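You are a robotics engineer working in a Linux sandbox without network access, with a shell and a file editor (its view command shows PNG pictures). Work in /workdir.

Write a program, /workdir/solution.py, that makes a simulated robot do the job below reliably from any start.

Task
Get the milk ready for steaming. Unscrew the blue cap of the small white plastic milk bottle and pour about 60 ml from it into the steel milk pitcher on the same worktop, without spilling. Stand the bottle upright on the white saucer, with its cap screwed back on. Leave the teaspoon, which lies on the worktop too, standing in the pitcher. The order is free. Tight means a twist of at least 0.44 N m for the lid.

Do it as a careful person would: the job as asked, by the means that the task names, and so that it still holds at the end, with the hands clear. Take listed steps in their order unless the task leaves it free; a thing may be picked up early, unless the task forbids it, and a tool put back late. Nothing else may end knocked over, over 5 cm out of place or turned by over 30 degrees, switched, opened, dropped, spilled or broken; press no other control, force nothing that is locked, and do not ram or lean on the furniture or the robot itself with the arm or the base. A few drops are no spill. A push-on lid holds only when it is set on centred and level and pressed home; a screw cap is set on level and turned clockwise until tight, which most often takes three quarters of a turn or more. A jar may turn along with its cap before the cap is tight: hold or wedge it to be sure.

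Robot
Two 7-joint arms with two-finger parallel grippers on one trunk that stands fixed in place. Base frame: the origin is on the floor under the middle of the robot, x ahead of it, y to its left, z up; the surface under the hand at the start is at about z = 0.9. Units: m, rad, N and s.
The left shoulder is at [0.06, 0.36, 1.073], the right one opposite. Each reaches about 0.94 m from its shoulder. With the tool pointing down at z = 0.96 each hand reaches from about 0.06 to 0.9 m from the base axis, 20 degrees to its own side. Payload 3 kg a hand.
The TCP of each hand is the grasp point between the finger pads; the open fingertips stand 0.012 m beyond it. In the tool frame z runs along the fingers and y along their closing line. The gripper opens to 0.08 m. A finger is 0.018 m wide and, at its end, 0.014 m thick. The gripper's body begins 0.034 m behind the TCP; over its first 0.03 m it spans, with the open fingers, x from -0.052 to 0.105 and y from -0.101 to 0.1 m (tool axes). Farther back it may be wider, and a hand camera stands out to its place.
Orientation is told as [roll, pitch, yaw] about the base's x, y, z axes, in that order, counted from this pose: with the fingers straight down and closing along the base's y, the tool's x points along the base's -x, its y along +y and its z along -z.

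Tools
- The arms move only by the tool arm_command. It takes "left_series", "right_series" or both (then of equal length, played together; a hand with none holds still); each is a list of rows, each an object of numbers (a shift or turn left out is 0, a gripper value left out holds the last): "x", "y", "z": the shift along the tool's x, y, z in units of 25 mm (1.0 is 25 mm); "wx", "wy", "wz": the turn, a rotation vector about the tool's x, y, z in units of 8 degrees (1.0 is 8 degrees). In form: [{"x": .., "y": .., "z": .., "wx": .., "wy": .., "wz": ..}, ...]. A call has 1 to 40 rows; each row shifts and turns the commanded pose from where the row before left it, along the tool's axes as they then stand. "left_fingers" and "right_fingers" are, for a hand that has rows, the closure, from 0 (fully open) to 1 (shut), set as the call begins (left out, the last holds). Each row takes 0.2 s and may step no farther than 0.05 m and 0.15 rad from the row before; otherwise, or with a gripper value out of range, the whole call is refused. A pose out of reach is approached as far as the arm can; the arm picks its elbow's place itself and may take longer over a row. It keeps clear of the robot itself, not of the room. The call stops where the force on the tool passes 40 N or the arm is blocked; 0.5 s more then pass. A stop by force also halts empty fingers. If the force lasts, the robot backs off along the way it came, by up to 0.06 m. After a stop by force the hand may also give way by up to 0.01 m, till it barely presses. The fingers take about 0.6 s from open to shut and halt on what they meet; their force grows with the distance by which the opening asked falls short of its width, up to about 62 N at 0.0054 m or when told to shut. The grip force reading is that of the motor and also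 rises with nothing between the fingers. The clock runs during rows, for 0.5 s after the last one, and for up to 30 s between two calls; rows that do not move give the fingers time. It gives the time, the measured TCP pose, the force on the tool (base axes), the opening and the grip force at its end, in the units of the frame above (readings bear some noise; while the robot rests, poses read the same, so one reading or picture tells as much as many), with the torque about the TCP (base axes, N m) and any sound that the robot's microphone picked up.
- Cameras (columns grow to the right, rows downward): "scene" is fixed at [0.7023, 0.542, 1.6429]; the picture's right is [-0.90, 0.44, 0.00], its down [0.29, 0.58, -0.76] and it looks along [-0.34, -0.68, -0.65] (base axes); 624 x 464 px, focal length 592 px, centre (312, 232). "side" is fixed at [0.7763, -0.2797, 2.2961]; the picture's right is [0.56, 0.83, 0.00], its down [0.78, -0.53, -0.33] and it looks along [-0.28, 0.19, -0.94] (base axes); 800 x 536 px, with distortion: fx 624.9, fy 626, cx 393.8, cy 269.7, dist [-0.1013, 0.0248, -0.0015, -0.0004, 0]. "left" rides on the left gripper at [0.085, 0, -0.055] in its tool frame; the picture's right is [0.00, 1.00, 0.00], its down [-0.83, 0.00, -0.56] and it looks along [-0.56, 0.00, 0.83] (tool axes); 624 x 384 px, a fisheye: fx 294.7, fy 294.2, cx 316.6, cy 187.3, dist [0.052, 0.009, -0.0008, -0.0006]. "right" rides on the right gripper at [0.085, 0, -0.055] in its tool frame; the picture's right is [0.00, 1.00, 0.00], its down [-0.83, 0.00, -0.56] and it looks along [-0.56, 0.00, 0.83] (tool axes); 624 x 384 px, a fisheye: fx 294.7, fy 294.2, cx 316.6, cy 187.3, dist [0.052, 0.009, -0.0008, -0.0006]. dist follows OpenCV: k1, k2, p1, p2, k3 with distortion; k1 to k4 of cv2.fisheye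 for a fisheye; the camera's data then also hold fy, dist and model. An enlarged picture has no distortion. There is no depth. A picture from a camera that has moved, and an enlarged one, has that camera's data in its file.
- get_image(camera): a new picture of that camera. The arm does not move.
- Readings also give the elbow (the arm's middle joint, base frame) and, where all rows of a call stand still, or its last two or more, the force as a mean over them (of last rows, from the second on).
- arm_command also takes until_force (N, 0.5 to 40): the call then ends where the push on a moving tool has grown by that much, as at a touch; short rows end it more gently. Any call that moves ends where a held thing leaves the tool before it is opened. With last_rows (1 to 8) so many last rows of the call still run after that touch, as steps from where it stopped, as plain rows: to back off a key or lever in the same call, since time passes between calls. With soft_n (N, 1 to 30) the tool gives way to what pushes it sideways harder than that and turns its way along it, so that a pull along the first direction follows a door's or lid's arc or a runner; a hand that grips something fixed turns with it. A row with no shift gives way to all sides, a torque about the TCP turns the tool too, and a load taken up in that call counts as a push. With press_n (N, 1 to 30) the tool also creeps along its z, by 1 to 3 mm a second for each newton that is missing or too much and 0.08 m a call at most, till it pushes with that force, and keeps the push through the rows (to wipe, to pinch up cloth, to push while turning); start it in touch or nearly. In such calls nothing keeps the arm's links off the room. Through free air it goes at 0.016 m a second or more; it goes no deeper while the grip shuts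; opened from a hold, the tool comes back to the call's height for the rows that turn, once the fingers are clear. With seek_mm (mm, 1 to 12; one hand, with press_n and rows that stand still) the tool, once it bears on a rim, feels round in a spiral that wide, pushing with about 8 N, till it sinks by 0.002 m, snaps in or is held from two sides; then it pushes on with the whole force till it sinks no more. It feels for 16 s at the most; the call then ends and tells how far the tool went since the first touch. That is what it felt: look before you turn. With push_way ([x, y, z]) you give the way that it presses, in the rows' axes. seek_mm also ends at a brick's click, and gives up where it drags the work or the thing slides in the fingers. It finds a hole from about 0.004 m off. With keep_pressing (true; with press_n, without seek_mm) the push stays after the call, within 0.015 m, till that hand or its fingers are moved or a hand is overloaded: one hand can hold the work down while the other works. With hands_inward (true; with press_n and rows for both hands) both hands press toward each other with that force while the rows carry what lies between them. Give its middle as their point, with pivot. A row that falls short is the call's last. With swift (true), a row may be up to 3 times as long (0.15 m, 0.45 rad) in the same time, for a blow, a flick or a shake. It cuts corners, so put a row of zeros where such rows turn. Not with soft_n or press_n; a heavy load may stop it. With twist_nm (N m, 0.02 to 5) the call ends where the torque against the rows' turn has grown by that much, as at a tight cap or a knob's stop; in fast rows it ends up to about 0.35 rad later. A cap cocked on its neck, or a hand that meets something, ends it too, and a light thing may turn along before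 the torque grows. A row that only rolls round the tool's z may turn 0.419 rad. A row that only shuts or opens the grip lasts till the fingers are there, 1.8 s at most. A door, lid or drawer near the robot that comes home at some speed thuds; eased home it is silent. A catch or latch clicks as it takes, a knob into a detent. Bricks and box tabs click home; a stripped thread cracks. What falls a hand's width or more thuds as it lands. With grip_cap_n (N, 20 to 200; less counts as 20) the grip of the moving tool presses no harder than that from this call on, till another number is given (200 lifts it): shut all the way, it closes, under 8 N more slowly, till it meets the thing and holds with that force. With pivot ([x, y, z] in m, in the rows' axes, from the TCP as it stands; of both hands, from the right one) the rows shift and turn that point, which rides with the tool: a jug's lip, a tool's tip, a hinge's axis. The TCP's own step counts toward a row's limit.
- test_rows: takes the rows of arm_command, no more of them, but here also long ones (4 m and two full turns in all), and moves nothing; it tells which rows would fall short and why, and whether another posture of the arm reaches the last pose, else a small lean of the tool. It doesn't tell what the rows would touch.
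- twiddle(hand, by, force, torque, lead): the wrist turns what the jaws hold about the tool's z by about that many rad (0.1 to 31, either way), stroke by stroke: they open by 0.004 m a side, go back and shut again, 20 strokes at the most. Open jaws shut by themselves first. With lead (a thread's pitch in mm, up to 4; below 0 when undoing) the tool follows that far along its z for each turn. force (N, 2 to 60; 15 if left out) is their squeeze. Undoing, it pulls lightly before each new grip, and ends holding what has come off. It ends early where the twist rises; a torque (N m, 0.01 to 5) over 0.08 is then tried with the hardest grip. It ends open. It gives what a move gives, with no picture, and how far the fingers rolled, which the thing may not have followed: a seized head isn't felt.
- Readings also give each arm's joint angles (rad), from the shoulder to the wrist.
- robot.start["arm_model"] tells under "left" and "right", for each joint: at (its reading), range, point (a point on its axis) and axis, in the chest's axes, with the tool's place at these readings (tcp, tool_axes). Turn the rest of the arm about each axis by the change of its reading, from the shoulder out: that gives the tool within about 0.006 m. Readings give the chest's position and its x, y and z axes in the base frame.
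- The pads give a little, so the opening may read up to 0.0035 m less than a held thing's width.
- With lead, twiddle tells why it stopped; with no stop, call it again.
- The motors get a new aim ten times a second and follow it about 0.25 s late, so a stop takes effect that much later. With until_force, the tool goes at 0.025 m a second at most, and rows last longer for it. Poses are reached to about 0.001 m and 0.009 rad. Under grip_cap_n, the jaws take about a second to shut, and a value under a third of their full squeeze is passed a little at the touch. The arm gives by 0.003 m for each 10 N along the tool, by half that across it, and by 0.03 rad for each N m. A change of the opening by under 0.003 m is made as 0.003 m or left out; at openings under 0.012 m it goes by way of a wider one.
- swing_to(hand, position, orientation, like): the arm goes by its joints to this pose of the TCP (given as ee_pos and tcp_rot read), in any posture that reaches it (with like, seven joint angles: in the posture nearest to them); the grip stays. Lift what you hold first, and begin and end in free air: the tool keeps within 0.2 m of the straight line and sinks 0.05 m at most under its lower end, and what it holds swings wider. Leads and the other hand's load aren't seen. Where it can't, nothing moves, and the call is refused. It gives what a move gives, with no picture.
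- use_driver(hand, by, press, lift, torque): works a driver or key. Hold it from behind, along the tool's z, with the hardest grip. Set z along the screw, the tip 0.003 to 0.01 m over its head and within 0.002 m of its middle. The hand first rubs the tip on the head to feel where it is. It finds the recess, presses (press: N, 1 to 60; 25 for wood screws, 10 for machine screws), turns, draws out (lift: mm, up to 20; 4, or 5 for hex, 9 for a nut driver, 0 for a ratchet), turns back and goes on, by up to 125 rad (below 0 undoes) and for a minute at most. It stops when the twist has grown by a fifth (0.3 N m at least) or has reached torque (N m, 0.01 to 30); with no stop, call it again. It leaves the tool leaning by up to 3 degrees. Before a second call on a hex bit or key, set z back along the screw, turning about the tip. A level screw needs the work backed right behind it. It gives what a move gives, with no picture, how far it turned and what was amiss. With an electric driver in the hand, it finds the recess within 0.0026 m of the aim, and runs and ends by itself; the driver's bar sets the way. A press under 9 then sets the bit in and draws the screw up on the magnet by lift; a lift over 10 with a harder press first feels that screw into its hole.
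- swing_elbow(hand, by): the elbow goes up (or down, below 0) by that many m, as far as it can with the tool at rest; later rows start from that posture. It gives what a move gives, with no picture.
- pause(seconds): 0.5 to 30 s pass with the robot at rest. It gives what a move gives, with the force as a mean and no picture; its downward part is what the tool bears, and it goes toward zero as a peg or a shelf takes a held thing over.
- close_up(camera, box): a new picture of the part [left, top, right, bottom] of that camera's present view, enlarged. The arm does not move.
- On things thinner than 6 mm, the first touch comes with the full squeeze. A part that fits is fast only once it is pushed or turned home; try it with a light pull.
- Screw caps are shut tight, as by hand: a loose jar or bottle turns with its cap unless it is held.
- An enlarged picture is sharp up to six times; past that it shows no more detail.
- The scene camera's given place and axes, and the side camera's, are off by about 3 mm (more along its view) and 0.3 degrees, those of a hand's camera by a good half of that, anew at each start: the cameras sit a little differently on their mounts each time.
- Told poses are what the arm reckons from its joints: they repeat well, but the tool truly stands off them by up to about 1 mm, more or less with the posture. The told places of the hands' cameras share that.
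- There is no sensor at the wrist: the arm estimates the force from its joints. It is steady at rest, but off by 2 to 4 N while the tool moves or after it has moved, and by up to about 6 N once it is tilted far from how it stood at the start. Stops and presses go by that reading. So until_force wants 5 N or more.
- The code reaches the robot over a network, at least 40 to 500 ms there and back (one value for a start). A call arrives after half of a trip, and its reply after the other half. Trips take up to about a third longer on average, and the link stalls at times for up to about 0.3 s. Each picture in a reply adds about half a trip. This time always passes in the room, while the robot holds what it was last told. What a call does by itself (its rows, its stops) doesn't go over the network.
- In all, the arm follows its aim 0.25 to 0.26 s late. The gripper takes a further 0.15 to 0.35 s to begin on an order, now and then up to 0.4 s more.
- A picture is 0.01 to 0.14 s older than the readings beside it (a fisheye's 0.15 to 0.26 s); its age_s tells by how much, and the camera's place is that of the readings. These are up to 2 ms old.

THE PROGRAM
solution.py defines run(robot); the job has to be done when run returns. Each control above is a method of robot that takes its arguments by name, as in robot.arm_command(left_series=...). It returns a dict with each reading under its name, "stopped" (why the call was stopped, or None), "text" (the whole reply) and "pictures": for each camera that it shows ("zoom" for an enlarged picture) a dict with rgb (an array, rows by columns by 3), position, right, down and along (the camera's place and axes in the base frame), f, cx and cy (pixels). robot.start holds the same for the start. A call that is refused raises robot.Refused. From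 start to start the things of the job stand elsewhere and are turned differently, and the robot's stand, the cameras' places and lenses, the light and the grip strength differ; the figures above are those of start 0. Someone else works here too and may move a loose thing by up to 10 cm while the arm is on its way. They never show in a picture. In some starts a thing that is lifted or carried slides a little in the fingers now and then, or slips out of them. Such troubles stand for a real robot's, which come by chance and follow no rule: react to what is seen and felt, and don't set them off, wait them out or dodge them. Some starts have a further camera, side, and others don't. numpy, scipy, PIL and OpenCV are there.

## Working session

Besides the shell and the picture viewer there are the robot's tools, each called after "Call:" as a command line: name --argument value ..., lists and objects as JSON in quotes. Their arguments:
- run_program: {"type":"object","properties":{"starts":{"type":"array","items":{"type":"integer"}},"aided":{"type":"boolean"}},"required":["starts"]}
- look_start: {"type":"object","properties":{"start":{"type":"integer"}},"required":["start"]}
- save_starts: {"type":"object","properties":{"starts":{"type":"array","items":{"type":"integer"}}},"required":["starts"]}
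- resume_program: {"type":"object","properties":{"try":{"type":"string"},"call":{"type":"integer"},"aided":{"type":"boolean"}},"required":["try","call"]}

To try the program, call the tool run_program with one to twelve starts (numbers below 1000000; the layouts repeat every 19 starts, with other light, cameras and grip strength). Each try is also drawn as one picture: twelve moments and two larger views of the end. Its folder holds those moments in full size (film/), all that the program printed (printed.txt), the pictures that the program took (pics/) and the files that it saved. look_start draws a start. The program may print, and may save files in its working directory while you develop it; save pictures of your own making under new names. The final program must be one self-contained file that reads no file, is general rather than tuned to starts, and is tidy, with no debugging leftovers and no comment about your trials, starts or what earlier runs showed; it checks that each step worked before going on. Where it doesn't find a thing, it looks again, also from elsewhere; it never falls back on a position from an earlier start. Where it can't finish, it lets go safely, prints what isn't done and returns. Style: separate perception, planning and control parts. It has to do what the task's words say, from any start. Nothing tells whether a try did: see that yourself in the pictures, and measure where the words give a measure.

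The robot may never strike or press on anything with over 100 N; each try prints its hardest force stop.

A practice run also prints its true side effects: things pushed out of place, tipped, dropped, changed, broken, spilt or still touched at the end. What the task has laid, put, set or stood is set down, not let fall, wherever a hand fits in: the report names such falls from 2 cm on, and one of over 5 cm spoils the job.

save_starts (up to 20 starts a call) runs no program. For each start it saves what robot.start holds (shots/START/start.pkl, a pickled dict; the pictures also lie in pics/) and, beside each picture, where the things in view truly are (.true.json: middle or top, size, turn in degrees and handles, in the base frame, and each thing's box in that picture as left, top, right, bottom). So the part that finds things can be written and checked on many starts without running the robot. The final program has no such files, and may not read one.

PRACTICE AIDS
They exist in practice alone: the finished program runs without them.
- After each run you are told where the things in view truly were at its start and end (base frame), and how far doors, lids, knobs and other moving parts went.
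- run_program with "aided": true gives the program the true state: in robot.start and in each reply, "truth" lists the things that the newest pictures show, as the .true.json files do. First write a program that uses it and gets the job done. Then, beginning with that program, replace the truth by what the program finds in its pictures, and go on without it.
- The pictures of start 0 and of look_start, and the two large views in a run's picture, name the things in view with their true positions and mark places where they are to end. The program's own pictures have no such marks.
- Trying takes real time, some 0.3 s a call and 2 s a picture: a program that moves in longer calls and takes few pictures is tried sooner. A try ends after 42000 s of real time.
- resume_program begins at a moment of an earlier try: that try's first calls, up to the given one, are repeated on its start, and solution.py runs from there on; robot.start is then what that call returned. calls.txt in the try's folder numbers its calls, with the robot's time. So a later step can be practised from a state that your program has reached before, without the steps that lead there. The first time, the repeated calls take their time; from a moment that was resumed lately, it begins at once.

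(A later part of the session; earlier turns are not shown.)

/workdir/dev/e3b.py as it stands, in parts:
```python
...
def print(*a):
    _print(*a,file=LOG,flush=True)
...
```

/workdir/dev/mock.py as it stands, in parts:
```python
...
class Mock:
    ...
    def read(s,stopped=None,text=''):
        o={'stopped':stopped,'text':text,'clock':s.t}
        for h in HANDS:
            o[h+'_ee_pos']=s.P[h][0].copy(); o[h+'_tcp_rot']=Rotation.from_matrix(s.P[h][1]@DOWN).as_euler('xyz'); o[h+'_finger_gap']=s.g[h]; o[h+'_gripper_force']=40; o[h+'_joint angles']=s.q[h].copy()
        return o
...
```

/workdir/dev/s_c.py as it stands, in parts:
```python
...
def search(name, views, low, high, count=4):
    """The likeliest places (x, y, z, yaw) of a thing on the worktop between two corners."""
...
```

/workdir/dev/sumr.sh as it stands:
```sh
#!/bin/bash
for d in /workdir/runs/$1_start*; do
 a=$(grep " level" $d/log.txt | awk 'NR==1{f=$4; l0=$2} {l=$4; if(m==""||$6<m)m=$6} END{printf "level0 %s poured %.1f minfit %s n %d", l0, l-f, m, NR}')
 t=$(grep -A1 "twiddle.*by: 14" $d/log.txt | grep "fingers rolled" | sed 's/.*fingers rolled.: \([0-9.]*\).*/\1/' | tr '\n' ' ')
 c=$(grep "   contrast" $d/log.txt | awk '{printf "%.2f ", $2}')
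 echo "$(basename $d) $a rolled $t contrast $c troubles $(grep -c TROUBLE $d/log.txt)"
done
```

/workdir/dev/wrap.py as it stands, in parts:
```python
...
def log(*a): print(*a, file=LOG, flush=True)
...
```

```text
truly, at the end (base frame, m): milk bottle middle [0.681, -0.13, 0.987], turned -9.0 degrees; milk pitcher middle [0.418, 0.194, 0.948], turned -159.0 degrees; saucer middle [0.681, -0.13, 0.909], turned -16.0 degrees; teaspoon middle [0.407, 0.198, 0.968], turned -127.0 degrees; syrup cap middle [0.403, -0.619, 1.202], turned 130.0 degrees; hopper lid middle [0.51, 0.656, 1.222], turned 25.0 degrees; chocolate syrup lid middle [0.338, -0.484, 1.104], turned to 163.0 degrees (shut 0.0, open 165.0); power button middle [0.545, 0.455, 1.164], slid to -0.0 (shut 0.0, open 0.002); espresso button middle [0.571, 0.467, 1.164], slid to -0.0 (shut 0.0, open 0.002); long coffee button middle [0.596, 0.479, 1.164], slid to -0.0 (shut 0.0, open 0.002); rinse button middle [0.622, 0.49, 1.164], slid to -0.0 (shut 0.0, open 0.002); steam wand middle [0.521, 0.375, 1.104], turned to 42.0 degrees (shut 0.0, open 65.0); steam dial middle [0.587, 0.465, 1.123], turned to 0.0 degrees (shut 0.0, open -60.0); syrup bottle middle [0.403, -0.619, 1.054], turned 130.0 degrees; coffee machine middle [0.528, 0.593, 1.063], turned 25.0 degrees; chocolate syrup bottle middle [0.357, -0.523, 1.003], turned 116.0 degrees
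truly, parts that move: steam wand turns from 0 (shut) to 65 (open) degrees: 42 at the start, 42 to 42 on the way, 42 at the end; power button slides from 0 (shut) to 2 (open) mm: -0 at the start, -0 to -0 on the way, -0 at the end; chocolate syrup lid turns from 0 (shut) to 165 (open) degrees: 163 at the start, 163 to 163 on the way, 163 at the end; espresso button slides from 0 (shut) to 2 (open) mm: -0 at the start, -0 to -0 on the way, -0 at the end; long coffee button slides from 0 (shut) to 2 (open) mm: -0 at the start, -0 to -0 on the way, -0 at the end; steam dial turns from 0 (shut) to -60 (open) degrees: 0 at the start, 0 to 0 on the way, 0 at the end; rinse button slides from 0 (shut) to 2 (open) mm: -0 at the start, -0 to -0 on the way, -0 at the end; top island drawer slides from 0 (shut) to 420 (open) mm: 0 at the start, 0 to 0 on the way, 0 at the end

start 31014: the program ran to its end; ended at 421 s after 200 calls; force stops 0; side effects: none; picture: runs/023_start31014/film.png
truly, at the start (base frame, m): milk bottle middle [0.394, -0.188, 0.976], turned -82.0 degrees; milk pitcher middle [0.634, 0.166, 0.948], turned 93.0 degrees; saucer middle [0.622, -0.284, 0.909], turned -42.0 degrees; teaspoon middle [0.472, 0.037, 0.907], turned -4.0 degrees; lid middle [0.394, -0.188, 1.048], turned -82.0 degrees; steam wand middle [0.471, 0.375, 1.104], turned to 42.0 degrees (shut 0.0, open 65.0); power button middle [0.495, 0.455, 1.164], slid to -0.0 (shut 0.0, open 0.002); espresso button middle [0.521, 0.467, 1.164], slid to -0.0 (shut 0.0, open 0.002); long coffee button middle [0.546, 0.479, 1.164], slid to -0.0 (shut 0.0, open 0.002); steam dial middle [0.537, 0.465, 1.123], turned to 0.0 degrees (shut 0.0, open -60.0); rinse button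 middle [0.571, 0.491, 1.164], slid to -0.0 (shut 0.0, open 0.002); chocolate syrup lid middle [0.288, -0.484, 1.104], turned to 163.0 degrees (shut 0.0, open 165.0); stemmed glass middle [0.355, -0.415, 0.981], turned 90.0 degrees; syrup cap middle [0.353, -0.619, 1.202], turned 130.0 degrees
truly, at the end (base frame, m): milk bottle middle [0.622, -0.284, 0.987], turned -146.0 degrees; milk pitcher middle [0.634, 0.166, 0.948], turned 93.0 degrees; saucer middle [0.622, -0.284, 0.909], turned -43.0 degrees; teaspoon middle [0.645, 0.185, 0.968], turned -160.0 degrees; syrup cap middle [0.353, -0.619, 1.202], turned 130.0 degrees; power button middle [0.495, 0.455, 1.164], slid to -0.0 (shut 0.0, open 0.002); espresso button middle [0.521, 0.467, 1.164], slid to -0.0 (shut 0.0, open 0.002); long coffee button middle [0.546, 0.479, 1.164], slid to -0.0 (shut 0.0, open 0.002); rinse button middle [0.571, 0.491, 1.164], slid to -0.0 (shut 0.0, open 0.002); chocolate syrup lid middle [0.288, -0.484, 1.104], turned to 163.0 degrees (shut 0.0, open 165.0); steam dial middle [0.537, 0.465, 1.123], turned to 0.0 degrees (shut 0.0, open -60.0); steam wand middle [0.471, 0.375, 1.104], turned to 42.0 degrees (shut 0.0, open 65.0); coffee machine middle [0.478, 0.593, 1.063], turned 25.0 degrees; syrup bottle middle [0.353, -0.619, 1.054], turned 130.0 degrees; chocolate syrup bottle middle [0.307, -0.523, 1.003], turned 116.0 degrees; coffee bean bag middle [0.477, -0.715, 1.002]
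truly, parts that move: steam wand turns from 0 (shut) to 65 (open) degrees: 42 at the start, 42 to 42 on the way, 42 at the end; power button slides from 0 (shut) to 2 (open) mm: -0 at the start, -0 to -0 on the way, -0 at the end; espresso button slides from 0 (shut) to 2 (open) mm: -0 at the start, -0 to -0 on the way, -0 at the end; long coffee button slides from 0 (shut) to 2 (open) mm: -0 at the start, -0 to -0 on the way, -0 at the end; steam dial turns from 0 (shut) to -60 (open) degrees: 0 at the start, 0 to 0 on the way, 0 at the end; rinse button slides from 0 (shut) to 2 (open) mm: -0 at the start, -0 to -0 on the way, -0 at the end; chocolate syrup lid turns from 0 (shut) to 165 (open) degrees: 163 at the start, 163 to 163 on the way, 163 at the end

start 31015: the program ran to its end; ended at 373 s after 199 calls; force stops 0; side effects: none; picture: runs/023_start31015/film.png
truly, at the start (base frame, m): milk bottle middle [0.46, -0.177, 0.976], turned -138.0 degrees; milk pitcher middle [0.581, 0.135, 0.948], turned 29.0 degrees; saucer middle [0.77, -0.132, 0.909], turned -69.0 degrees; teaspoon middle [0.892, 0.211, 0.907], turned 70.0 degrees; chocolate syrup lid middle [0.388, -0.434, 1.104], turned to 163.0 degrees (shut 0.0, open 165.0); lid middle [0.46, -0.177, 1.048], turned -138.0 degrees; syrup cap middle [0.453, -0.569, 1.202], turned 130.0 degrees; steam wand middle [0.571, 0.425, 1.104], turned to 42.0 degrees (shut 0.0, open 65.0); stemmed glass middle [0.455, -0.365, 0.981], turned 90.0 degrees; power button middle [0.595, 0.505, 1.164], slid to -0.0 (shut 0.0, open 0.002); espresso button middle [0.621, 0.517, 1.164], slid to -0.0 (shut 0.0, open 0.002); long coffee button middle [0.646, 0.529, 1.164], slid to -0.0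 (shut 0.0, open 0.002); steam dial middle [0.637, 0.515, 1.123], turned to 0.0 degrees (shut 0.0, open -60.0); chocolate syrup bottle middle [0.407, -0.473, 1.003], turned 116.0 degrees; rinse button middle [0.672, 0.54, 1.164], slid to -0.0 (shut 0.0, open 0.002); shot glass middle [0.611, -0.409, 0.934], turned 20.0 degrees
truly, at the end (base frame, m): milk bottle middle [0.77, -0.132, 0.987], turned 167.0 degrees; milk pitcher middle [0.581, 0.135, 0.948], turned 29.0 degrees; saucer middle [0.77, -0.132, 0.909], turned -69.0 degrees; teaspoon middle [0.599, 0.134, 0.967], turned 117.0 degrees; syrup cap middle [0.453, -0.569, 1.202], turned 130.0 degrees; chocolate syrup lid middle [0.388, -0.434, 1.104], turned to 163.0 degrees (shut 0.0, open 165.0); power button middle [0.595, 0.505, 1.164], slid to -0.0 (shut 0.0, open 0.002); hopper lid middle [0.56, 0.706, 1.222], turned 25.0 degrees; espresso button middle [0.621, 0.517, 1.164], slid to -0.0 (shut 0.0, open 0.002); steam wand middle [0.571, 0.425, 1.104], turned to 42.0 degrees (shut 0.0, open 65.0); syrup bottle middle [0.453, -0.569, 1.054], turned 130.0 degrees; long coffee button middle [0.646, 0.529, 1.164], slid to -0.0 (shut 0.0, open 0.002); steam dial middle [0.637, 0.515, 1.123], turned to 0.0 degrees (shut 0.0, open -60.0); rinse button middle [0.672, 0.54, 1.164], slid to -0.0 (shut 0.0, open 0.002); chocolate syrup bottle middle [0.407, -0.473, 1.003], turned 116.0 degrees; coffee bean bag middle [0.577, -0.665, 1.002]
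truly, parts that move: chocolate syrup lid turns from 0 (shut) to 165 (open) degrees: 163 at the start, 163 to 163 on the way, 163 at the end; steam wand turns from 0 (shut) to 65 (open) degrees: 42 at the start, 42 to 42 on the way, 42 at the end; power button slides from 0 (shut) to 2 (open) mm: -0 at the start, -0 to -0 on the way, -0 at the end; espresso button slides from 0 (shut) to 2 (open) mm: -0 at the start, -0 to -0 on the way, -0 at the end; long coffee button slides from 0 (shut) to 2 (open) mm: -0 at the start, -0 to -0 on the way, -0 at the end; steam dial turns from 0 (shut) to -60 (open) degrees: 0 at the start, 0 to 0 on the way, 0 at the end; rinse button slides from 0 (shut) to 2 (open) mm: -0 at the start, -0 to -0 on the way, -0 at the end

start 31016: the program ran to its end; ended at 477 s after 256 calls; force stops 1, the hardest at 40 N; side effects: none; picture: runs/023_start31016/film.png
truly, at the start (base frame, m): milk bottle middle [0.403, -0.24, 0.976], turned -176.0 degrees; milk pitcher middle [0.543, -0.085, 0.948], turned 113.0 degrees; saucer middle [0.714, -0.177, 0.909], turned 90.0 degrees; teaspoon middle [0.863, 0.18, 0.907], turned -118.0 degrees; lid middle [0.403, -0.24, 1.048], turned -176.0 degrees; chocolate syrup lid middle [0.338, -0.484, 1.104], turned to 163.0 degrees (shut 0.0, open 165.0); stemmed glass middle [0.405, -0.415, 0.981], turned 90.0 degrees; steam wand middle [0.521, 0.375, 1.104], turned to 42.0 degrees (shut 0.0, open 65.0); syrup cap middle [0.403, -0.619, 1.202], turned 130.0 degrees; shot glass middle [0.561, -0.459, 0.934], turned 20.0 degrees; power button middle [0.545, 0.455, 1.164], slid to -0.0 (shut 0.0, open 0.002); espresso button middle [0.571, 0.467, 1.164], slid to -0.0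 (shut 0.0, open 0.002); chocolate syrup bottle middle [0.357, -0.523, 1.003], turned 116.0 degrees; shot glass middle [0.513, -0.53, 0.934], turned 130.0 degrees; steam dial middle [0.587, 0.465, 1.123], turned to 0.0 degrees (shut 0.0, open -60.0); long coffee button middle [0.596, 0.479, 1.164], slid to -0.0 (shut 0.0, open 0.002)
truly, at the end (base frame, m): milk bottle middle [0.714, -0.177, 0.987], turned 154.0 degrees; milk pitcher middle [0.543, -0.085, 0.948], turned 113.0 degrees; saucer middle [0.714, -0.177, 0.909], turned 90.0 degrees; teaspoon middle [0.542, -0.062, 0.967], turned -126.0 degrees; syrup cap middle [0.403, -0.619, 1.202], turned 130.0 degrees; hopper lid middle [0.51, 0.656, 1.222], turned 25.0 degrees; chocolate syrup lid middle [0.338, -0.484, 1.104], turned to 163.0 degrees (shut 0.0, open 165.0); power button middle [0.545, 0.455, 1.164], slid to -0.0 (shut 0.0, open 0.002); espresso button middle [0.571, 0.467, 1.164], slid to -0.0 (shut 0.0, open 0.002); long coffee button middle [0.596, 0.479, 1.164], slid to -0.0 (shut 0.0, open 0.002); rinse button middle [0.622, 0.49, 1.164], slid to -0.0 (shut 0.0, open 0.002); steam wand middle [0.521, 0.375, 1.104], turned to 42.0 degrees (shut 0.0, open 65.0); steam dial middle [0.587, 0.465, 1.123], turned to 0.0 degrees (shut 0.0, open -60.0); syrup bottle middle [0.403, -0.619, 1.054], turned 130.0 degrees; coffee machine middle [0.528, 0.593, 1.063], turned 25.0 degrees; chocolate syrup bottle middle [0.357, -0.523, 1.003], turned 116.0 degrees
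truly, parts that move: chocolate syrup lid turns from 0 (shut) to 165 (open) degrees: 163 at the start, 163 to 163 on the way, 163 at the end; steam wand turns from 0 (shut) to 65 (open) degrees: 42 at the start, 42 to 42 on the way, 42 at the end; power button slides from 0 (shut) to 2 (open) mm: -0 at the start, -0 to -0 on the way, -0 at the end; espresso button slides from 0 (shut) to 2 (open) mm: -0 at the start, -0 to -0 on the way, -0 at the end; steam dial turns from 0 (shut) to -60 (open) degrees: 0 at the start, 0 to 0 on the way, 0 at the end; long coffee button slides from 0 (shut) to 2 (open) mm: -0 at the start, -0 to -0 on the way, -0 at the end; rinse button slides from 0 (shut) to 2 (open) mm: -0 at the start, -0 to -0 on the way, -0 at the end
Trouble: the right hand did not get hold of the spoon

start 31017: the program ran to its end; ended at 375 s after 198 calls; force stops 0; side effects: none; picture: runs/023_start31017/film.png
truly, at the start (base frame, m): milk bottle middle [0.466, -0.132, 0.976], turned -86.0 degrees; milk pitcher middle [0.532, 0.04, 0.948], turned 150.0 degrees; saucer middle [0.735, -0.116, 0.909], turned 135.0 degrees; teaspoon middle [0.699, 0.195, 0.907], turned -150.0 degrees; lid middle [0.466, -0.132, 1.048], turned -86.0 degrees; syrup cap middle [0.403, -0.569, 1.202], turned 130.0 degrees; steam wand middle [0.521, 0.425, 1.104], turned to 42.0 degrees (shut 0.0, open 65.0); stemmed glass middle [0.405, -0.365, 0.981], turned 90.0 degrees; shot glass middle [0.561, -0.409, 0.934], turned 20.0 degrees; shot glass middle [0.513, -0.48, 0.934], turned 130.0 degrees; power button middle [0.545, 0.505, 1.164], slid to -0.0 (shut 0.0, open 0.002); chocolate syrup bottle middle [0.357, -0.473, 1.003], turned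 116.0 degrees; syrup bottle middle [0.403, -0.569, 1.054], turned 130.0 degrees; espresso button middle [0.571, 0.517, 1.164], slid to -0.0 (shut 0.0, open 0.002); steam dial middle [0.587, 0.515, 1.123], turned to 0.0 degrees (shut 0.0, open -60.0); long coffee button middle [0.596, 0.529, 1.164], slid to -0.0 (shut 0.0, open 0.002)
truly, at the end (base frame, m): milk bottle middle [0.735, -0.116, 0.987], turned 161.0 degrees; milk pitcher middle [0.532, 0.04, 0.948], turned 150.0 degrees; saucer middle [0.735, -0.116, 0.909], turned 135.0 degrees; teaspoon middle [0.524, 0.04, 0.967], turned 125.0 degrees; syrup cap middle [0.403, -0.569, 1.202], turned 130.0 degrees; power button middle [0.545, 0.505, 1.164], slid to -0.0 (shut 0.0, open 0.002); chocolate syrup lid middle [0.338, -0.434, 1.104], turned to 163.0 degrees (shut 0.0, open 165.0); espresso button middle [0.571, 0.517, 1.164], slid to -0.0 (shut 0.0, open 0.002); hopper lid middle [0.51, 0.706, 1.222], turned 25.0 degrees; long coffee button middle [0.596, 0.529, 1.164], slid to -0.0 (shut 0.0, open 0.002); steam wand middle [0.521, 0.425, 1.104], turned to 42.0 degrees (shut 0.0, open 65.0); rinse button middle [0.622, 0.54, 1.164], slid to -0.0 (shut 0.0, open 0.002); steam dial middle [0.587, 0.515, 1.123], turned to 0.0 degrees (shut 0.0, open -60.0); syrup bottle middle [0.403, -0.569, 1.054], turned 130.0 degrees; chocolate syrup bottle middle [0.357, -0.473, 1.003], turned 116.0 degrees; coffee bean bag middle [0.527, -0.665, 1.002]
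truly, parts that move: steam wand turns from 0 (shut) to 65 (open) degrees: 42 at the start, 42 to 42 on the way, 42 at the end; power button slides from 0 (shut) to 2 (open) mm: -0 at the start, -0 to -0 on the way, -0 at the end; espresso button slides from 0 (shut) to 2 (open) mm: -0 at the start, -0 to -0 on the way, -0 at the end; steam dial turns from 0 (shut) to -60 (open) degrees: 0 at the start, 0 to 0 on the way, 0 at the end; long coffee button slides from 0 (shut) to 2 (open) mm: -0 at the start, -0 to -0 on the way, -0 at the end; chocolate syrup lid turns from 0 (shut) to 165 (open) degrees: 163 at the start, 163 to 163 on the way, 163 at the end; rinse button slides from 0 (shut) to 2 (open) mm: -0 at the start, -0 to -0 on the way, -0 at the end

start 31018: the program ran to its end; ended at 364 s after 167 calls; force stops 0; side effects: none; picture: runs/023_start31018/film.png
truly, at the start (base frame, m): milk bottle middle [0.421, -0.175, 0.976], turned 50.0 degrees; milk pitcher middle [0.352, 0.053, 0.948], turned 105.0 degrees; saucer middle [0.696, -0.012, 0.909], turned 88.0 degrees; teaspoon middle [0.573, 0.096, 0.907], turned 62.0 degrees; lid middle [0.421, -0.175, 1.048], turned 50.0 degrees; chocolate syrup lid middle [0.338, -0.434, 1.104], turned to 163.0 degrees (shut 0.0, open 165.0); steam wand middle [0.521, 0.425, 1.104], turned to 42.0 degrees (shut 0.0, open 65.0); syrup cap middle [0.403, -0.569, 1.202], turned 130.0 degrees; stemmed glass middle [0.405, -0.365, 0.981], turned 90.0 degrees; power button middle [0.545, 0.505, 1.164], slid to -0.0 (shut 0.0, open 0.002); espresso button middle [0.571, 0.517, 1.164], slid to -0.0 (shut 0.0, open 0.002); steam dial middle [0.587, 0.515, 1.123], turned to 0.0 degrees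 (shut 0.0, open -60.0); long coffee button middle [0.596, 0.529, 1.164], slid to -0.0 (shut 0.0, open 0.002); chocolate syrup bottle middle [0.357, -0.473, 1.003], turned 116.0 degrees; shot glass middle [0.561, -0.409, 0.934], turned 20.0 degrees; rinse button middle [0.622, 0.54, 1.164], slid to -0.0 (shut 0.0, open 0.002)
truly, at the end (base frame, m): milk bottle middle [0.696, -0.012, 0.987], turned 35.0 degrees; milk pitcher middle [0.352, 0.053, 0.948], turned 105.0 degrees; saucer middle [0.696, -0.012, 0.909], turned 87.0 degrees; teaspoon middle [0.342, 0.059, 0.967], turned 56.0 degrees; syrup cap middle [0.403, -0.569, 1.202], turned 130.0 degrees; power button middle [0.545, 0.505, 1.164], slid to -0.0 (shut 0.0, open 0.002); chocolate syrup lid middle [0.338, -0.434, 1.104], turned to 163.0 degrees (shut 0.0, open 165.0); espresso button middle [0.571, 0.517, 1.164], slid to -0.0 (shut 0.0, open 0.002); hopper lid middle [0.51, 0.706, 1.222], turned 25.0 degrees; long coffee button middle [0.596, 0.529, 1.164], slid to -0.0 (shut 0.0, open 0.002); steam wand middle [0.521, 0.425, 1.104], turned to 42.0 degrees (shut 0.0, open 65.0); rinse button middle [0.622, 0.54, 1.164], slid to -0.0 (shut 0.0, open 0.002); steam dial middle [0.587, 0.515, 1.123], turned to 0.0 degrees (shut 0.0, open -60.0); syrup bottle middle [0.403, -0.569, 1.054], turned 130.0 degrees; chocolate syrup bottle middle [0.357, -0.473, 1.003], turned 116.0 degrees; coffee bean bag middle [0.527, -0.665, 1.002]
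truly, parts that move: chocolate syrup lid turns from 0 (shut) to 165 (open) degrees: 163 at the start, 163 to 163 on the way, 163 at the end; steam wand turns from 0 (shut) to 65 (open) degrees: 42 at the start, 42 to 42 on the way, 42 at the end; power button slides from 0 (shut) to 2 (open) mm: -0 at the start, -0 to -0 on the way, -0 at the end; espresso button slides from 0 (shut) to 2 (open) mm: -0 at the start, -0 to -0 on the way, -0 at the end; steam dial turns from 0 (shut) to -60 (open) degrees: 0 at the start, 0 to 0 on the way, 0 at the end; long coffee button slides from 0 (shut) to 2 (open) mm: -0 at the start, -0 to -0 on the way, -0 at the end; rinse button slides from 0 (shut) to 2 (open) mm: -0 at the start, -0 to -0 on the way, -0 at the end; top island drawer slides from 0 (shut) to 420 (open) mm: 0 at the start, 0 to 0 on the way, 0 at the end
```

```bash
cd /workdir/dev; ./sumr.sh 023; cd ../runs; for d in 023_start31011 023_start31016; do echo == $d; n=$(grep -n "did not get hold of the spoon" $d/log.txt | head -1 | cut -d: -f1); sed -n "$((n-22)),$((n+26))p" $d/log.txt | grep -v "get_image\|close_up" | cut -c1-290; done
```

```text
023_start31007 level0 46.9 poured 57.9 minfit 0.63 n 16 rolled 4.346  contrast 1.10  troubles 3
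023_start31008 level0 48.5 poured 60.4 minfit 0.61 n 16 rolled 4.346  contrast 1.74  troubles 0
023_start31009 level0 48.2 poured 58.7 minfit 0.63 n 18 rolled 4.346  contrast 1.52  troubles 1
023_start31010 level0 48.2 poured 59.5 minfit 0.59 n 14 rolled 4.451  contrast 1.53  troubles 0
023_start31011 level0 47.9 poured 60.4 minfit 0.7 n 15 rolled 4.782  contrast 1.92  troubles 1
023_start31012 level0 49.2 poured 59.6 minfit 0.46 n 16 rolled 4.346  contrast 1.31  troubles 0
023_start31013 level0 49.0 poured 59.8 minfit 0.51 n 18 rolled 4.328  contrast 1.96  troubles 0
023_start31014 level0 49.0 poured 62.7 minfit 0.66 n 15 rolled 4.346  contrast 1.19  troubles 0
023_start31015 level0 49.0 poured 60.1 minfit 0.59 n 15 rolled 4.346  contrast 1.12  troubles 0
023_start31016 level0 48.6 poured 61.1 minfit 0.47 n 14 rolled 4.346  contrast 1.11  troubles 1
023_start31017 level0 48.2 poured 61.0 minfit 0.64 n 14 rolled 4.52  contrast 1.17  troubles 0
023_start31018 level0 48.7 poured 57.3 minfit 0.73 n 10 rolled 4.782  contrast 2.12  troubles 0
== 023_start31011
154 t=290.9 find/go arm_command {right: 18} | r [0.6282, 0.047, 1.1998] [-0.002, 0.0, -0.428] F[-0.2, 0.5, 0.4] g0.0219 0.2 el[0.26, -0.23, 1.3] 
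   refine spoon [0.6335 0.059  0.9    2.3643] 0.06
   refine spoon [ 0.6633 -0.0296  0.9     2.3962] 0.56
   choose ('right', array([ 0.6846, -0.0505,  0.9158, -0.3265,  0.    ,  0.4887]), 4.69, 3) 0.6 s
159 t=296.1 approach/go arm_command {right: 14} | r [0.6719, -0.0568, 1.0551] [-0.002, 0.487, -0.33] F[0.2, 0.3, 1.0] g0.0219 0.0 el[0.33, -0.28, 1.24] 
   refine spoon [ 0.662  -0.0294  0.9     2.3914] 0.57
162 t=298.7 lift_spoon/approach arm_command {right: 5, right_fingers: 0.558, grip_cap_n: 200} | r [0.6717, -0.0569, 1.0554] [0.0, 0.487, -0.33] F[0.4, 0.4, 1.2] g0.0351 0.1 el[0.33, -0.28, 1.24] 
163 t=300.9 lift_spoon/approach arm_command {right: 8} | r [0.6826, -0.0493, 0.9413] [0.0, 0.487, -0.33] F[0.4, -0.2, -0.8] g0.0351 0.0 el[0.34, -0.27, 1.21] 
   refine spoon [ 0.6623 -0.0298  0.9     2.3994] 0.67
166 t=305.4 fetch_spoon/lift_spoon arm_command {until_force: 5.0, right: 16} | r [0.6838, -0.0512, 0.915] [0.004, 0.489, -0.321] F[1.2, -1.4, 1.1] g0.0351 0.2 el[0.35, -0.27, 1.2] | STOP stopped in row 16 (right hand): the force on the tool changed by as much as was asked; the commanded po
    {'stopped in row 16 (right hand)': "the force on the tool changed by as much as was asked; the commanded pose now lies on the row's line, as far along as the tool got"} [[0.05, 0.11, 0.05]]
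167 t=306.6 fetch_spoon/lift_spoon arm_command {right: 3} | r [0.684, -0.0512, 0.9164] [0.005, 0.489, -0.321] F[0.2, -0.6, 0.9] g0.0351 0.1 el[0.35, -0.27, 1.2] 
168 t=307.7 lift_spoon/take arm_command {right: 9, right_fingers: 1.0, grip_cap_n: 60} | r [0.6844, -0.0512, 0.9203] [0.005, 0.493, -0.321] F[1.9, 0.5, 1.0] g0.0 50.3 el[0.35, -0.27, 1.2] | STOP stopped in row 1 (right hand): the force on the tool passed its limit at 40 N (the readings are
    {'stops so far': '1, the hardest at 40 N', 'stopped in row 1 (right hand)': 'the force on the tool passed its limit at 40 N (the readings are from after the stop); the commanded pose is now the measured one'} [[0.0, 0.31, 0.11]]
169 t=310.0 lift_spoon/take arm_command {right: 5, right_fingers: 0.375, grip_cap_n: 200} | r [0.6851, -0.0511, 0.9204] [0.007, 0.492, -0.321] F[1.6, 1.4, 0.3] g0.0502 0.0 el[0.35, -0.27, 1.2] 
   TROUBLE the right hand did not get hold of the spoon
170 t=312.2 attempt/recover pause {seconds: 1.5} 
171 t=314.0 attempt/recover arm_command {right: 6} | r [0.6936, -0.0794, 0.9997] [0.007, 0.492, -0.321] F[-0.1, 0.8, 0.0] g0.0502 0.1 el[0.34, -0.28, 1.22] 
172 t=320.4 park/travel arm_command {right: 29} | r [0.4192, -0.5497, 1.3696] [-0.002, 0.0, 0.005] F[1.1, 0.6, -0.2] g0.0502 0.0 el[0.02, -0.37, 1.4] 
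   choose ('right', array([ 0.6837, -0.0507,  0.9158, -0.3233,  0.    ,  0.4887]), 4.81, 3) 0.5 s
   choose ('right', array([ 0.6837, -0.0507,  0.9158, -0.3233,  0.    ,  0.4887]), 4.81, 3) 0.4 s
175 t=326.8 approach/go arm_command {right: 26} | r [0.6727, -0.0584, 1.0569] [0.007, 0.487, -0.324] F[0.4, 1.6, 1.2] g0.0502 0.0 el[0.33, -0.28, 1.24] 
   refine spoon [ 0.6583 -0.0297  0.9    -0.659 ] 0.18
   refine spoon [ 0.6585 -0.0304  0.9     2.8846] 0.54
   choose ('right', array([ 0.6872, -0.038 ,  0.9158, -0.257 ,  0.    ,  0.4887]), 0.6, 3) 0.8 s
180 t=329.8 approach/go arm_command {right: 3} | r [0.6606, -0.0514, 1.0559] [-0.002, 0.49, -0.258] F[3.0, 0.6, -1.1] g0.0502 0.1 el[0.32, -0.27, 1.24] 
   refine spoon [ 0.6571 -0.0296  0.9     2.8846] 0.53
183 t=332.4 lift_spoon/approach arm_command {right: 5, right_fingers: 0.725, grip_cap_n: 200} | r [0.6607, -0.0515, 1.0558] [-0.002, 0.49, -0.258] F[3.0, 0.7, -1.0] g0.0224 0.0 el[0.32, -0.27, 1.24] 
184 t=334.6 lift_spoon/approach arm_command {right: 8} | r [0.6857, -0.0381, 0.9405] [-0.002, 0.49, -0.258] F[-0.2, -0.5, 0.1] g0.0224 0.2 el[0.35, -0.26, 1.18] 
   refine spoon [ 0.6591 -0.0304  0.9     2.8814] 0.64
187 t=339.1 fetch_spoon/lift_spoon arm_command {until_force: 5.0, right: 15} | r [0.6873, -0.0379, 0.9151] [-0.002, 0.49, -0.258] F[0.3, -0.6, 1.3] g0.0224 0.1 el[0.35, -0.26, 1.18] | STOP stopped in row 15 (right hand): the force on the tool changed by as much as was asked; the commanded 
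    {'stops so far': '1, the hardest at 40 N', 'stopped in row 15 (right hand)': "the force on the tool changed by as much as was asked; the commanded pose now lies on the row's line, as far along as the tool got"} [[0.05, 0.08, 0.07]]
188 t=340.3 fetch_spoon/lift_spoon arm_command {right: 3} | r [0.6873, -0.0377, 0.9151] [-0.002, 0.49, -0.258] F[0.0, -0.1, 1.2] g0.0224 0.3 el[0.35, -0.26, 1.18] 
189 t=343.1 lift_spoon/take arm_command {right: 9, right_fingers: 1.0, grip_cap_n: 60} | r [0.6873, -0.0379, 0.9162] [-0.002, 0.49, -0.258] F[0.7, 1.2, 0.8] g0.0065 65.7 el[0.35, -0.26, 1.18] 
190 t=344.8 fetch_spoon/lift_spoon arm_command {right: 5} | r [0.6873, -0.0381, 0.9433] [-0.002, 0.49, -0.258] F[1.3, 0.4, 0.4] g0.0065 65.7 el[0.35, -0.26, 1.18] 
== 023_start31016
195 t=359.9 find/go arm_command {right: 35} | r [0.5393, 0.1198, 1.1997] [-0.002, 0.002, 0.787] F[-2.1, -1.3, 1.4] g0.0221 0.1 el[0.22, -0.23, 1.32] 
   refine spoon [0.537  0.1238 0.9    2.7315] 0.05
   refine spoon [ 0.5148  0.2048  0.9    -0.5524] 0.53
   choose ('right', array([0.4899, 0.2212, 0.9158, 3.0081, 0.    , 0.4887]), 5.67, 3) 1.0 s
200 t=369.3 approach/go arm_command {right: 37} | r [0.4897, 0.2216, 1.0566] [0.0, 0.485, 3.006] F[-2.4, -0.5, 0.5] g0.0221 0.0 el[0.22, -0.2, 1.31] 
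   refine spoon [ 0.5146  0.2036  0.9    -0.5564] 0.42
203 t=371.4 lift_spoon/approach arm_command {right: 5, right_fingers: 0.558, grip_cap_n: 200} | r [0.4897, 0.2215, 1.0568] [0.0, 0.485, 3.006] F[-2.5, -0.5, 0.5] g0.035 0.0 el[0.22, -0.2, 1.31] 
204 t=373.5 lift_spoon/approach arm_command {right: 8} | r [0.4899, 0.2202, 0.9402] [-0.009, 0.492, 3.0] F[-2.3, -0.3, 1.2] g0.035 0.1 el[0.24, -0.18, 1.28] 
   refine spoon [ 0.5152  0.2044  0.9    -0.5284] 0.45
207 t=377.6 fetch_spoon/lift_spoon arm_command {until_force: 5.0, right: 15} | r [0.4892, 0.2208, 0.9147] [0.0, 0.492, 3.031] F[-2.7, -2.2, 0.8] g0.035 0.1 el[0.25, -0.18, 1.27] | STOP stopped in row 15 (right hand): the force on the tool changed by as much as was asked; the commanded pose
    {'stopped in row 15 (right hand)': "the force on the tool changed by as much as was asked; the commanded pose now lies on the row's line, as far along as the tool got"} [[0.49, -0.08, 0.3]]
208 t=378.7 fetch_spoon/lift_spoon arm_command {right: 3} | r [0.4901, 0.2208, 0.9158] [0.0, 0.492, 3.031] F[-1.9, -0.9, 0.6] g0.035 0.0 el[0.25, -0.18, 1.27] 
209 t=379.9 lift_spoon/take arm_command {right: 9, right_fingers: 1.0, grip_cap_n: 60} | r [0.4888, 0.2217, 0.9199] [-0.002, 0.492, 3.031] F[-2.2, -1.7, 1.9] g0.0 44.9 el[0.25, -0.18, 1.27] | STOP stopped in row 1 (right hand): the force on the tool passed its limit at 40 N (the readings a
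    {'stops so far': '1, the hardest at 40 N', 'stopped in row 1 (right hand)': 'the force on the tool passed its limit at 40 N (the readings are from after the stop); the commanded pose is now the measured one'} [[0.43, 0.03, 0.03]]
210 t=382.0 lift_spoon/take arm_command {right: 5, right_fingers: 0.375, grip_cap_n: 200} | r [0.4889, 0.2218, 0.9191] [-0.002, 0.492, 3.031] F[-2.7, -1.4, 1.8] g0.0497 0.1 el[0.24, -0.18, 1.27] 
   TROUBLE the right hand did not get hold of the spoon
211 t=384.1 attempt/recover pause {seconds: 1.5} 
212 t=385.8 attempt/recover arm_command {right: 6} | r [0.4471, 0.2267, 0.9993] [-0.002, 0.492, 3.031] F[-0.9, -0.2, -0.1] g0.0497 0.1 el[0.21, -0.2, 1.31] 
213 t=394.4 park/travel arm_command {right: 40} | r [0.4233, -0.4307, 1.3589] [0.002, 0.07, 0.468] F[-1.0, -1.3, 1.1] g0.0497 0.0 el[0.0, -0.36, 1.39] 
214 t=397.1 park/travel arm_command {right: 11} | r [0.4204, -0.5503, 1.3703] [-0.002, 0.004, 0.0] F[-2.3, -1.5, 0.7] g0.0497 0.0 el[0.02, -0.37, 1.4] 
   choose ('right', array([0.4881, 0.2205, 0.916 , 3.0321, 0.    , 0.6109]), 4.33, 3) 0.7 s
   choose ('right', array([0.4881, 0.2205, 0.916 , 3.0321, 0.    , 0.6109]), 4.33, 3) 0.7 s
217 t=406.4 approach/go arm_command {right: 40} | r [0.49, 0.2184, 1.1577] [0.005, 0.609, 3.028] F[-1.1, -0.3, 1.5] g0.0497 0.1 el[0.19, -0.21, 1.33] 
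218 t=408.3 approach/go arm_command {right: 7} | r [0.4882, 0.2212, 1.0563] [0.005, 0.609, 3.032] F[-0.9, -1.2, 0.8] g0.0497 0.2 el[0.21, -0.2, 1.32] 
   refine spoon [ 0.5182  0.2055  0.9    -0.4732] 0.18
   refine spoon [ 0.5198  0.2126  0.9    -0.2106] 0.57
   choose ('right', array([0.4872, 0.2196, 0.9159, 2.931 , 0.    , 0.733 ]), 1.45, 3) 0.5 s
223 t=411.2 approach/go arm_command {right: 5} | r [0.4876, 0.2193, 1.0564] [-0.009, 0.74, 2.93] F[-1.2, 0.5, 1.0] g0.0497 0.1 el[0.2, -0.19, 1.31] 
   refine spoon [ 0.5191  0.2133  0.9    -0.2186] 0.53
226 t=413.5 lift_spoon/approach arm_command {right: 5, right_fingers: 0.725, grip_cap_n: 200} | r [0.4877, 0.2192, 1.0564] [-0.009, 0.74, 2.93] F[-1.2, 0.5, 1.0] g0.0216 0.1 el[0.2, -0.19, 1.31] 
227 t=415.7 lift_spoon/approach arm_command {right: 8} | r [0.4857, 0.22, 0.9402] [0.003, 0.73, 2.927] F[-1.1, -1.5, 0.2] g0.0216 0.1 el[0.22, -0.17, 1.28] 
   refine spoon [ 0.5197  0.2134  0.9    -0.2186] 0.39
230 t=419.7 fetch_spoon/lift_spoon arm_command {until_force: 5.0, right: 15} | r [0.4871, 0.2208, 0.9146] [0.003, 0.73, 2.927] F[-2.3, -1.2, 1.4] g0.0216 0.1 el[0.23, -0.16, 1.27] | STOP stopped in row 15 (right hand): the force on the tool changed by as much as was asked; the commanded po
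    {'stops so far': '1, the hardest at 40 N', 'stopped in row 15 (right hand)': "the force on the tool changed by as much as was asked; the commanded pose now lies on the row's line, as far along as the tool got"} [[0.58, -0.18, 0.11]]
231 t=420.8 fetch_spoon/lift_spoon arm_command {right: 3} | r [0.487, 0.2207, 0.9159] [0.003, 0.73, 2.927] F[-1.6, -0.9, 0.4] g0.0216 0.0 el[0.23, -0.16, 1.27] 
```

```bash
cd /workdir/runs; python3 - <<'EOF'
import glob,re
for d in sorted(glob.glob('01[4-9]_*')+glob.glob('02[0-3]_*')):
    try: L=open(d+'/log.txt').read().split('\n')
    except: continue
    for i,l in enumerate(L):
        if 'lift_spoon/take' in l and 'fingers: 1.0' in l:
            prev=[x for x in L[:i] if 'arm_command' in x][-1]
            ref=[x for x in L[:i] if 'refine spoon' in x][-1]
            g0=float(re.search(r' g([\d.]+)',prev).group(1)); g1=float(re.search(r' g([\d.]+)',l).group(1))
            m=re.search(r'\| (\w) \[([^\]]*)\] \[([^\]]*)\]',prev); pos=eval(m.group(2)); rot=eval(m.group(3))
            m2=re.search(r'\| (\w) \[([^\]]*)\] \[([^\]]*)\]',l); pos2=eval(m2.group(2))
            sp=[float(x) for x in re.search(r'\[(.*)\]',ref).group(1).split()]
            import math
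            skew=(rot[2]-sp[3]+math.pi/2)%math.pi-math.pi/2
            along=(pos[0]-sp[0])*math.cos(sp[3])+(pos[1]-sp[1])*math.sin(sp[3]); ac=-(pos[0]-sp[0])*math.sin(sp[3])+(pos[1]-sp[1])*math.cos(sp[3])
            print(f"{d:16s} {m.group(1)} skew {math.degrees(skew):5.0f} pitch {math.degrees(rot[1]):4.0f} roll {math.degrees(rot[0]):4.0f} along {along*1e3:5.1f} across {ac*1e3:5.1f} z {pos[2]:.4f} dz {(pos2[2]-pos[2])*1e3:4.1f} gap0 {g0:.3f} -> {g1:.4f}", 'STOP' if 'STOP' in l else '', 'MISS' if g1<0.0008 else '')
EOF
```

```text
016_start44      r skew    -0 pitch   35 roll   -0 along -31.5 across  -0.3 z 0.9163 dz  0.0 gap0 0.022 -> 0.0065  
016_start45      l skew   -12 pitch   42 roll    0 along -33.7 across  -0.3 z 0.9147 dz  0.2 gap0 0.028 -> 0.0069  
016_start46      l skew     0 pitch   30 roll    0 along   8.0 across   0.5 z 0.9152 dz  1.0 gap0 0.022 -> 0.0043  
016_start46      l skew     3 pitch   30 roll   11 along   8.5 across  -1.9 z 0.9193 dz  0.9 gap0 0.022 -> 0.0018  
016_start46      r skew    -0 pitch   35 roll   -0 along -31.9 across   0.2 z 0.9150 dz  0.9 gap0 0.022 -> 0.0061  
016_start49      r skew    27 pitch   35 roll   -0 along  42.7 across 105.4 z 0.9174 dz  0.1 gap0 0.022 -> 0.0000  MISS
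016_start52      l skew   -12 pitch   35 roll    0 along -31.6 across  -0.2 z 0.9153 dz  0.2 gap0 0.028 -> 0.0061  
016_start52      l skew   -12 pitch   28 roll    0 along -30.4 across  -0.1 z 0.9152 dz  0.0 gap0 0.028 -> 0.0015  
016_start52      l skew   -12 pitch   28 roll    0 along -29.6 across  -0.0 z 0.9151 dz  1.2 gap0 0.029 -> 0.0014  
016_start54      l skew     0 pitch   30 roll    0 along   7.8 across  -0.3 z 0.9147 dz  0.9 gap0 0.022 -> 0.0046  
016_start55      l skew    -0 pitch   35 roll    0 along -31.5 across  -0.0 z 0.9162 dz  0.0 gap0 0.022 -> 0.0066  
017_start38      r skew    -0 pitch   35 roll    0 along -31.4 across   0.7 z 0.9152 dz  0.0 gap0 0.022 -> 0.0065  
017_start39      l skew    -0 pitch   35 roll    0 along -32.2 across  -0.0 z 0.9155 dz  1.0 gap0 0.022 -> 0.0067  
017_start40      l skew   -12 pitch   28 roll   -0 along -29.3 across  -0.5 z 0.9163 dz  0.5 gap0 0.029 -> 0.0015  
017_start41      r skew     0 pitch   35 roll   -0 along -32.0 across  -0.3 z 0.9161 dz  1.2 gap0 0.022 -> 0.0065  
017_start46      l skew     0 pitch   30 roll    0 along   8.3 across   0.3 z 0.9151 dz  1.4 gap0 0.022 -> 0.0043  
017_start46      l skew     0 pitch   30 roll   -0 along   8.0 across   0.1 z 0.9163 dz  0.2 gap0 0.022 -> 0.0040  
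017_start46      r skew    -4 pitch   35 roll   -0 along  67.2 across -14.1 z 0.9160 dz  0.0 gap0 0.022 -> 0.0058  
017_start46      l skew     0 pitch   35 roll    0 along -31.8 across   0.7 z 0.9159 dz  0.9 gap0 0.022 -> 0.0072  
017_start49      r skew     0 pitch   28 roll    0 along -29.6 across  -0.4 z 0.9142 dz  0.9 gap0 0.022 -> 0.0059  
017_start52      l skew    24 pitch   28 roll    0 along -29.7 across   1.4 z 0.9149 dz  2.1 gap0 0.036 -> 0.0066  
017_start52      l skew     0 pitch   28 roll    0 along -29.2 across  -0.1 z 0.9151 dz  1.0 gap0 0.022 -> 0.0065  
017_start56      r skew     0 pitch   29 roll   -0 along -28.2 across   1.9 z 0.9198 dz  0.2 gap0 0.022 -> 0.0050 STOP 
017_start57      l skew     0 pitch   35 roll    0 along -31.4 across   0.1 z 0.9158 dz  1.1 gap0 0.022 -> 0.0066  
017_start58      l skew    24 pitch   35 roll    0 along -31.4 across  -0.6 z 0.9161 dz  0.9 gap0 0.035 -> 0.0067  
017_start66      l skew    -0 pitch   28 roll    0 along -29.5 across   0.3 z 0.9149 dz  0.9 gap0 0.021 -> 0.0065  
018_start54      l skew    -0 pitch   42 roll    0 along  56.8 across   0.0 z 0.9147 dz  2.3 gap0 0.046 -> 0.0066  
018_start54      l skew     0 pitch   42 roll   -0 along  57.6 across   0.2 z 0.9149 dz  1.0 gap0 0.046 -> 0.0078  
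018_start54      r skew     0 pitch   35 roll   -0 along -31.6 across  -0.3 z 0.9157 dz -0.1 gap0 0.022 -> 0.0060  
019_start39      l skew    -1 pitch   35 roll   -0 along -31.4 across  -1.1 z 0.9156 dz  0.9 gap0 0.022 -> 0.0066  
020_start100     l skew     0 pitch   35 roll    0 along -32.4 across   0.5 z 0.9161 dz  0.0 gap0 0.022 -> 0.0067  
020_start101     r skew     0 pitch   35 roll    0 along -31.9 across  -0.4 z 0.9163 dz  0.0 gap0 0.022 -> 0.0067  
020_start102     l skew   -37 pitch  -30 roll  -11 along  -2.2 across   0.2 z 0.9210 dz  2.6 gap0 0.047 -> 0.0000  MISS
020_start102     l skew   -35 pitch  -30 roll  -11 along  -0.5 across   0.0 z 0.9373 dz  0.0 gap0 0.048 -> 0.0000  MISS
020_start102     l skew   -37 pitch  -30 roll  -11 along  -0.9 across  -0.1 z 0.9202 dz -3.8 gap0 0.047 -> 0.0017  
020_start102     r skew     0 pitch   35 roll   -0 along -31.7 across  -1.2 z 0.9164 dz  0.0 gap0 0.021 -> 0.0059  
020_start103     l skew     0 pitch   30 roll    0 along   8.7 across  -0.4 z 0.9152 dz  1.0 gap0 0.022 -> 0.0048  
020_start103     r skew     0 pitch   35 roll    0 along -32.9 across  -0.8 z 0.9164 dz -0.1 gap0 0.022 -> 0.0065  
020_start104     l skew    -0 pitch   28 roll   -0 along -29.7 across   0.6 z 0.9152 dz  1.1 gap0 0.022 -> 0.0067  
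020_start105     l skew     0 pitch   28 roll    0 along -30.0 across  -0.3 z 0.9162 dz -0.1 gap0 0.023 -> 0.0067  
020_start106     l skew    -0 pitch   35 roll   -0 along -30.6 across   0.6 z 0.9164 dz -0.1 gap0 0.022 -> 0.0065  
020_start107     r skew    -0 pitch   28 roll    0 along -28.8 across   0.1 z 0.9163 dz -0.1 gap0 0.022 -> 0.0065  
020_start108     l skew     0 pitch   -0 roll   -0 along  -5.1 across   0.7 z 0.9117 dz  0.0 gap0 0.022 -> 0.0051  
020_start108     l skew    -0 pitch   28 roll    0 along -29.3 across   0.2 z 0.9159 dz -0.1 gap0 0.023 -> 0.0066  
020_start109     l skew     0 pitch   -0 roll   20 along   9.2 across  -4.8 z 0.9204 dz  0.1 gap0 0.022 -> 0.0035  
020_start109     r skew    -0 pitch   28 roll    0 along -28.8 across   0.6 z 0.9166 dz -0.1 gap0 0.022 -> 0.0058  
020_start110     l skew     0 pitch    0 roll    0 along  -5.3 across  -0.4 z 0.9119 dz  0.1 gap0 0.022 -> 0.0051  
020_start110     r skew     0 pitch   35 roll    0 along -31.8 across  -0.6 z 0.9164 dz  0.0 gap0 0.022 -> 0.0067  
020_start111     l skew     0 pitch   30 roll    0 along   8.9 across   0.2 z 0.9164 dz  0.0 gap0 0.022 -> 0.0047  
020_start111     r skew    -0 pitch   35 roll   -0 along -31.9 across   0.1 z 0.9166 dz  0.1 gap0 0.022 -> 0.0065  
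021_start112     l skew     0 pitch   35 roll   -0 along -31.9 across  -0.1 z 0.9164 dz -0.1 gap0 0.022 -> 0.0067  
021_start113     r skew     0 pitch    0 roll    0 along  -5.4 across   0.2 z 0.9136 dz  0.0 gap0 0.022 -> 0.0050  
021_start113     l skew    -0 pitch   35 roll   -0 along -31.6 across   0.4 z 0.9152 dz  1.2 gap0 0.022 -> 0.0059  
021_start113     l skew     0 pitch   35 roll    0 along -31.7 across  -0.1 z 0.9162 dz -0.7 gap0 0.022 -> 0.0060  
021_start114     r skew    -0 pitch   35 roll    0 along -32.0 across  -0.5 z 0.9158 dz  0.6 gap0 0.022 -> 0.0066  
021_start115     l skew    -1 pitch   35 roll   -0 along -31.1 across   1.2 z 0.9158 dz  0.0 gap0 0.022 -> 0.0061  
021_start116     l skew   -12 pitch   28 roll    0 along -28.9 across  -0.2 z 0.9160 dz  1.9 gap0 0.028 -> 0.0014  
021_start117     r skew    -0 pitch   35 roll    0 along -31.5 across   0.3 z 0.9163 dz -0.2 gap0 0.022 -> 0.0066  
021_start117     r skew    24 pitch   42 roll   -0 along -32.7 across  -0.9 z 0.9160 dz -0.1 gap0 0.035 -> 0.0015  
021_start118     l skew     0 pitch   35 roll   -0 along -31.0 across   0.4 z 0.9163 dz -0.1 gap0 0.021 -> 0.0066  
021_start2001    r skew     0 pitch   35 roll    0 along -31.5 across   0.4 z 0.9162 dz -0.2 gap0 0.022 -> 0.0068  
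021_start2002    l skew   -24 pitch   28 roll   -0 along -29.7 across  -1.0 z 0.9150 dz  2.0 gap0 0.035 -> 0.0068  
021_start2003    l skew    -0 pitch   30 roll    0 along   8.5 across   0.1 z 0.9170 dz  0.0 gap0 0.022 -> 0.0044  
021_start2003    r skew    -0 pitch   35 roll    0 along -31.7 across  -0.3 z 0.9156 dz  0.0 gap0 0.022 -> 0.0065  
021_start2004    l skew     0 pitch   28 roll    0 along -30.5 across  -0.1 z 0.9151 dz  0.9 gap0 0.022 -> 0.0064  
021_start2005    l skew     0 pitch   28 roll    0 along -29.6 across  -0.3 z 0.9158 dz  0.0 gap0 0.022 -> 0.0065  
023_start31007   l skew     0 pitch   28 roll    0 along -29.8 across   0.0 z 0.9161 dz  0.0 gap0 0.022 -> 0.0061  
023_start31007   l skew    -0 pitch   15 roll    0 along   4.1 across  -0.7 z 0.9140 dz  1.0 gap0 0.022 -> 0.0047  
023_start31007   l skew    -0 pitch   15 roll   -0 along   4.4 across  -0.5 z 0.9144 dz  0.0 gap0 0.022 -> 0.0045  
023_start31007   r skew    -0 pitch   28 roll   -0 along -29.8 across   0.2 z 0.9161 dz  0.1 gap0 0.022 -> 0.0061  
023_start31007   r skew    -0 pitch   28 roll    0 along -28.8 across  -0.4 z 0.9160 dz  0.0 gap0 0.022 -> 0.0061  
023_start31008   r skew    -0 pitch   34 roll    0 along -31.8 across   0.3 z 0.9162 dz -0.1 gap0 0.022 -> 0.0066  
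023_start31009   l skew     0 pitch   35 roll    0 along -31.4 across  -0.3 z 0.9165 dz -0.3 gap0 0.022 -> 0.0066  
023_start31010   l skew    -0 pitch   28 roll   -0 along -31.1 across  -0.7 z 0.9163 dz -0.1 gap0 0.022 -> 0.0055  
023_start31011   r skew    24 pitch   28 roll    0 along -30.5 across   1.1 z 0.9164 dz  3.9 gap0 0.035 -> 0.0000 STOP MISS
023_start31011   r skew     0 pitch   28 roll   -0 along -29.1 across  -0.2 z 0.9151 dz  1.1 gap0 0.022 -> 0.0065  
023_start31012   l skew     0 pitch   35 roll    0 along -32.0 across   0.5 z 0.9166 dz  0.0 gap0 0.022 -> 0.0068  
023_start31013   l skew     0 pitch   35 roll    0 along -31.3 across  -0.5 z 0.9151 dz  0.8 gap0 0.022 -> 0.0065  
023_start31014   r skew     0 pitch   35 roll   -0 along -31.1 across  -0.7 z 0.9159 dz  0.0 gap0 0.022 -> 0.0067  
023_start31015   l skew   -24 pitch   28 roll   -0 along -29.8 across  -1.3 z 0.9160 dz  0.7 gap0 0.036 -> 0.0068  
023_start31016   l skew     0 pitch   30 roll   -0 along   8.5 across   0.1 z 0.9145 dz  1.2 gap0 0.021 -> 0.0046  
023_start31016   r skew    24 pitch   28 roll    0 along -29.9 across   1.5 z 0.9158 dz  4.1 gap0 0.035 -> 0.0000 STOP MISS
023_start31016   r skew     0 pitch   42 roll    0 along -33.5 across   0.0 z 0.9159 dz -0.1 gap0 0.022 -> 0.0067  
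023_start31017   l skew    -0 pitch   28 roll   -0 along -29.6 across   0.0 z 0.9143 dz  0.8 gap0 0.022 -> 0.0065  
023_start31018   l skew    -0 pitch   28 roll   -0 along -29.3 across  -0.7 z 0.9160 dz  0.0 gap0 0.021 -> 0.0067  
```

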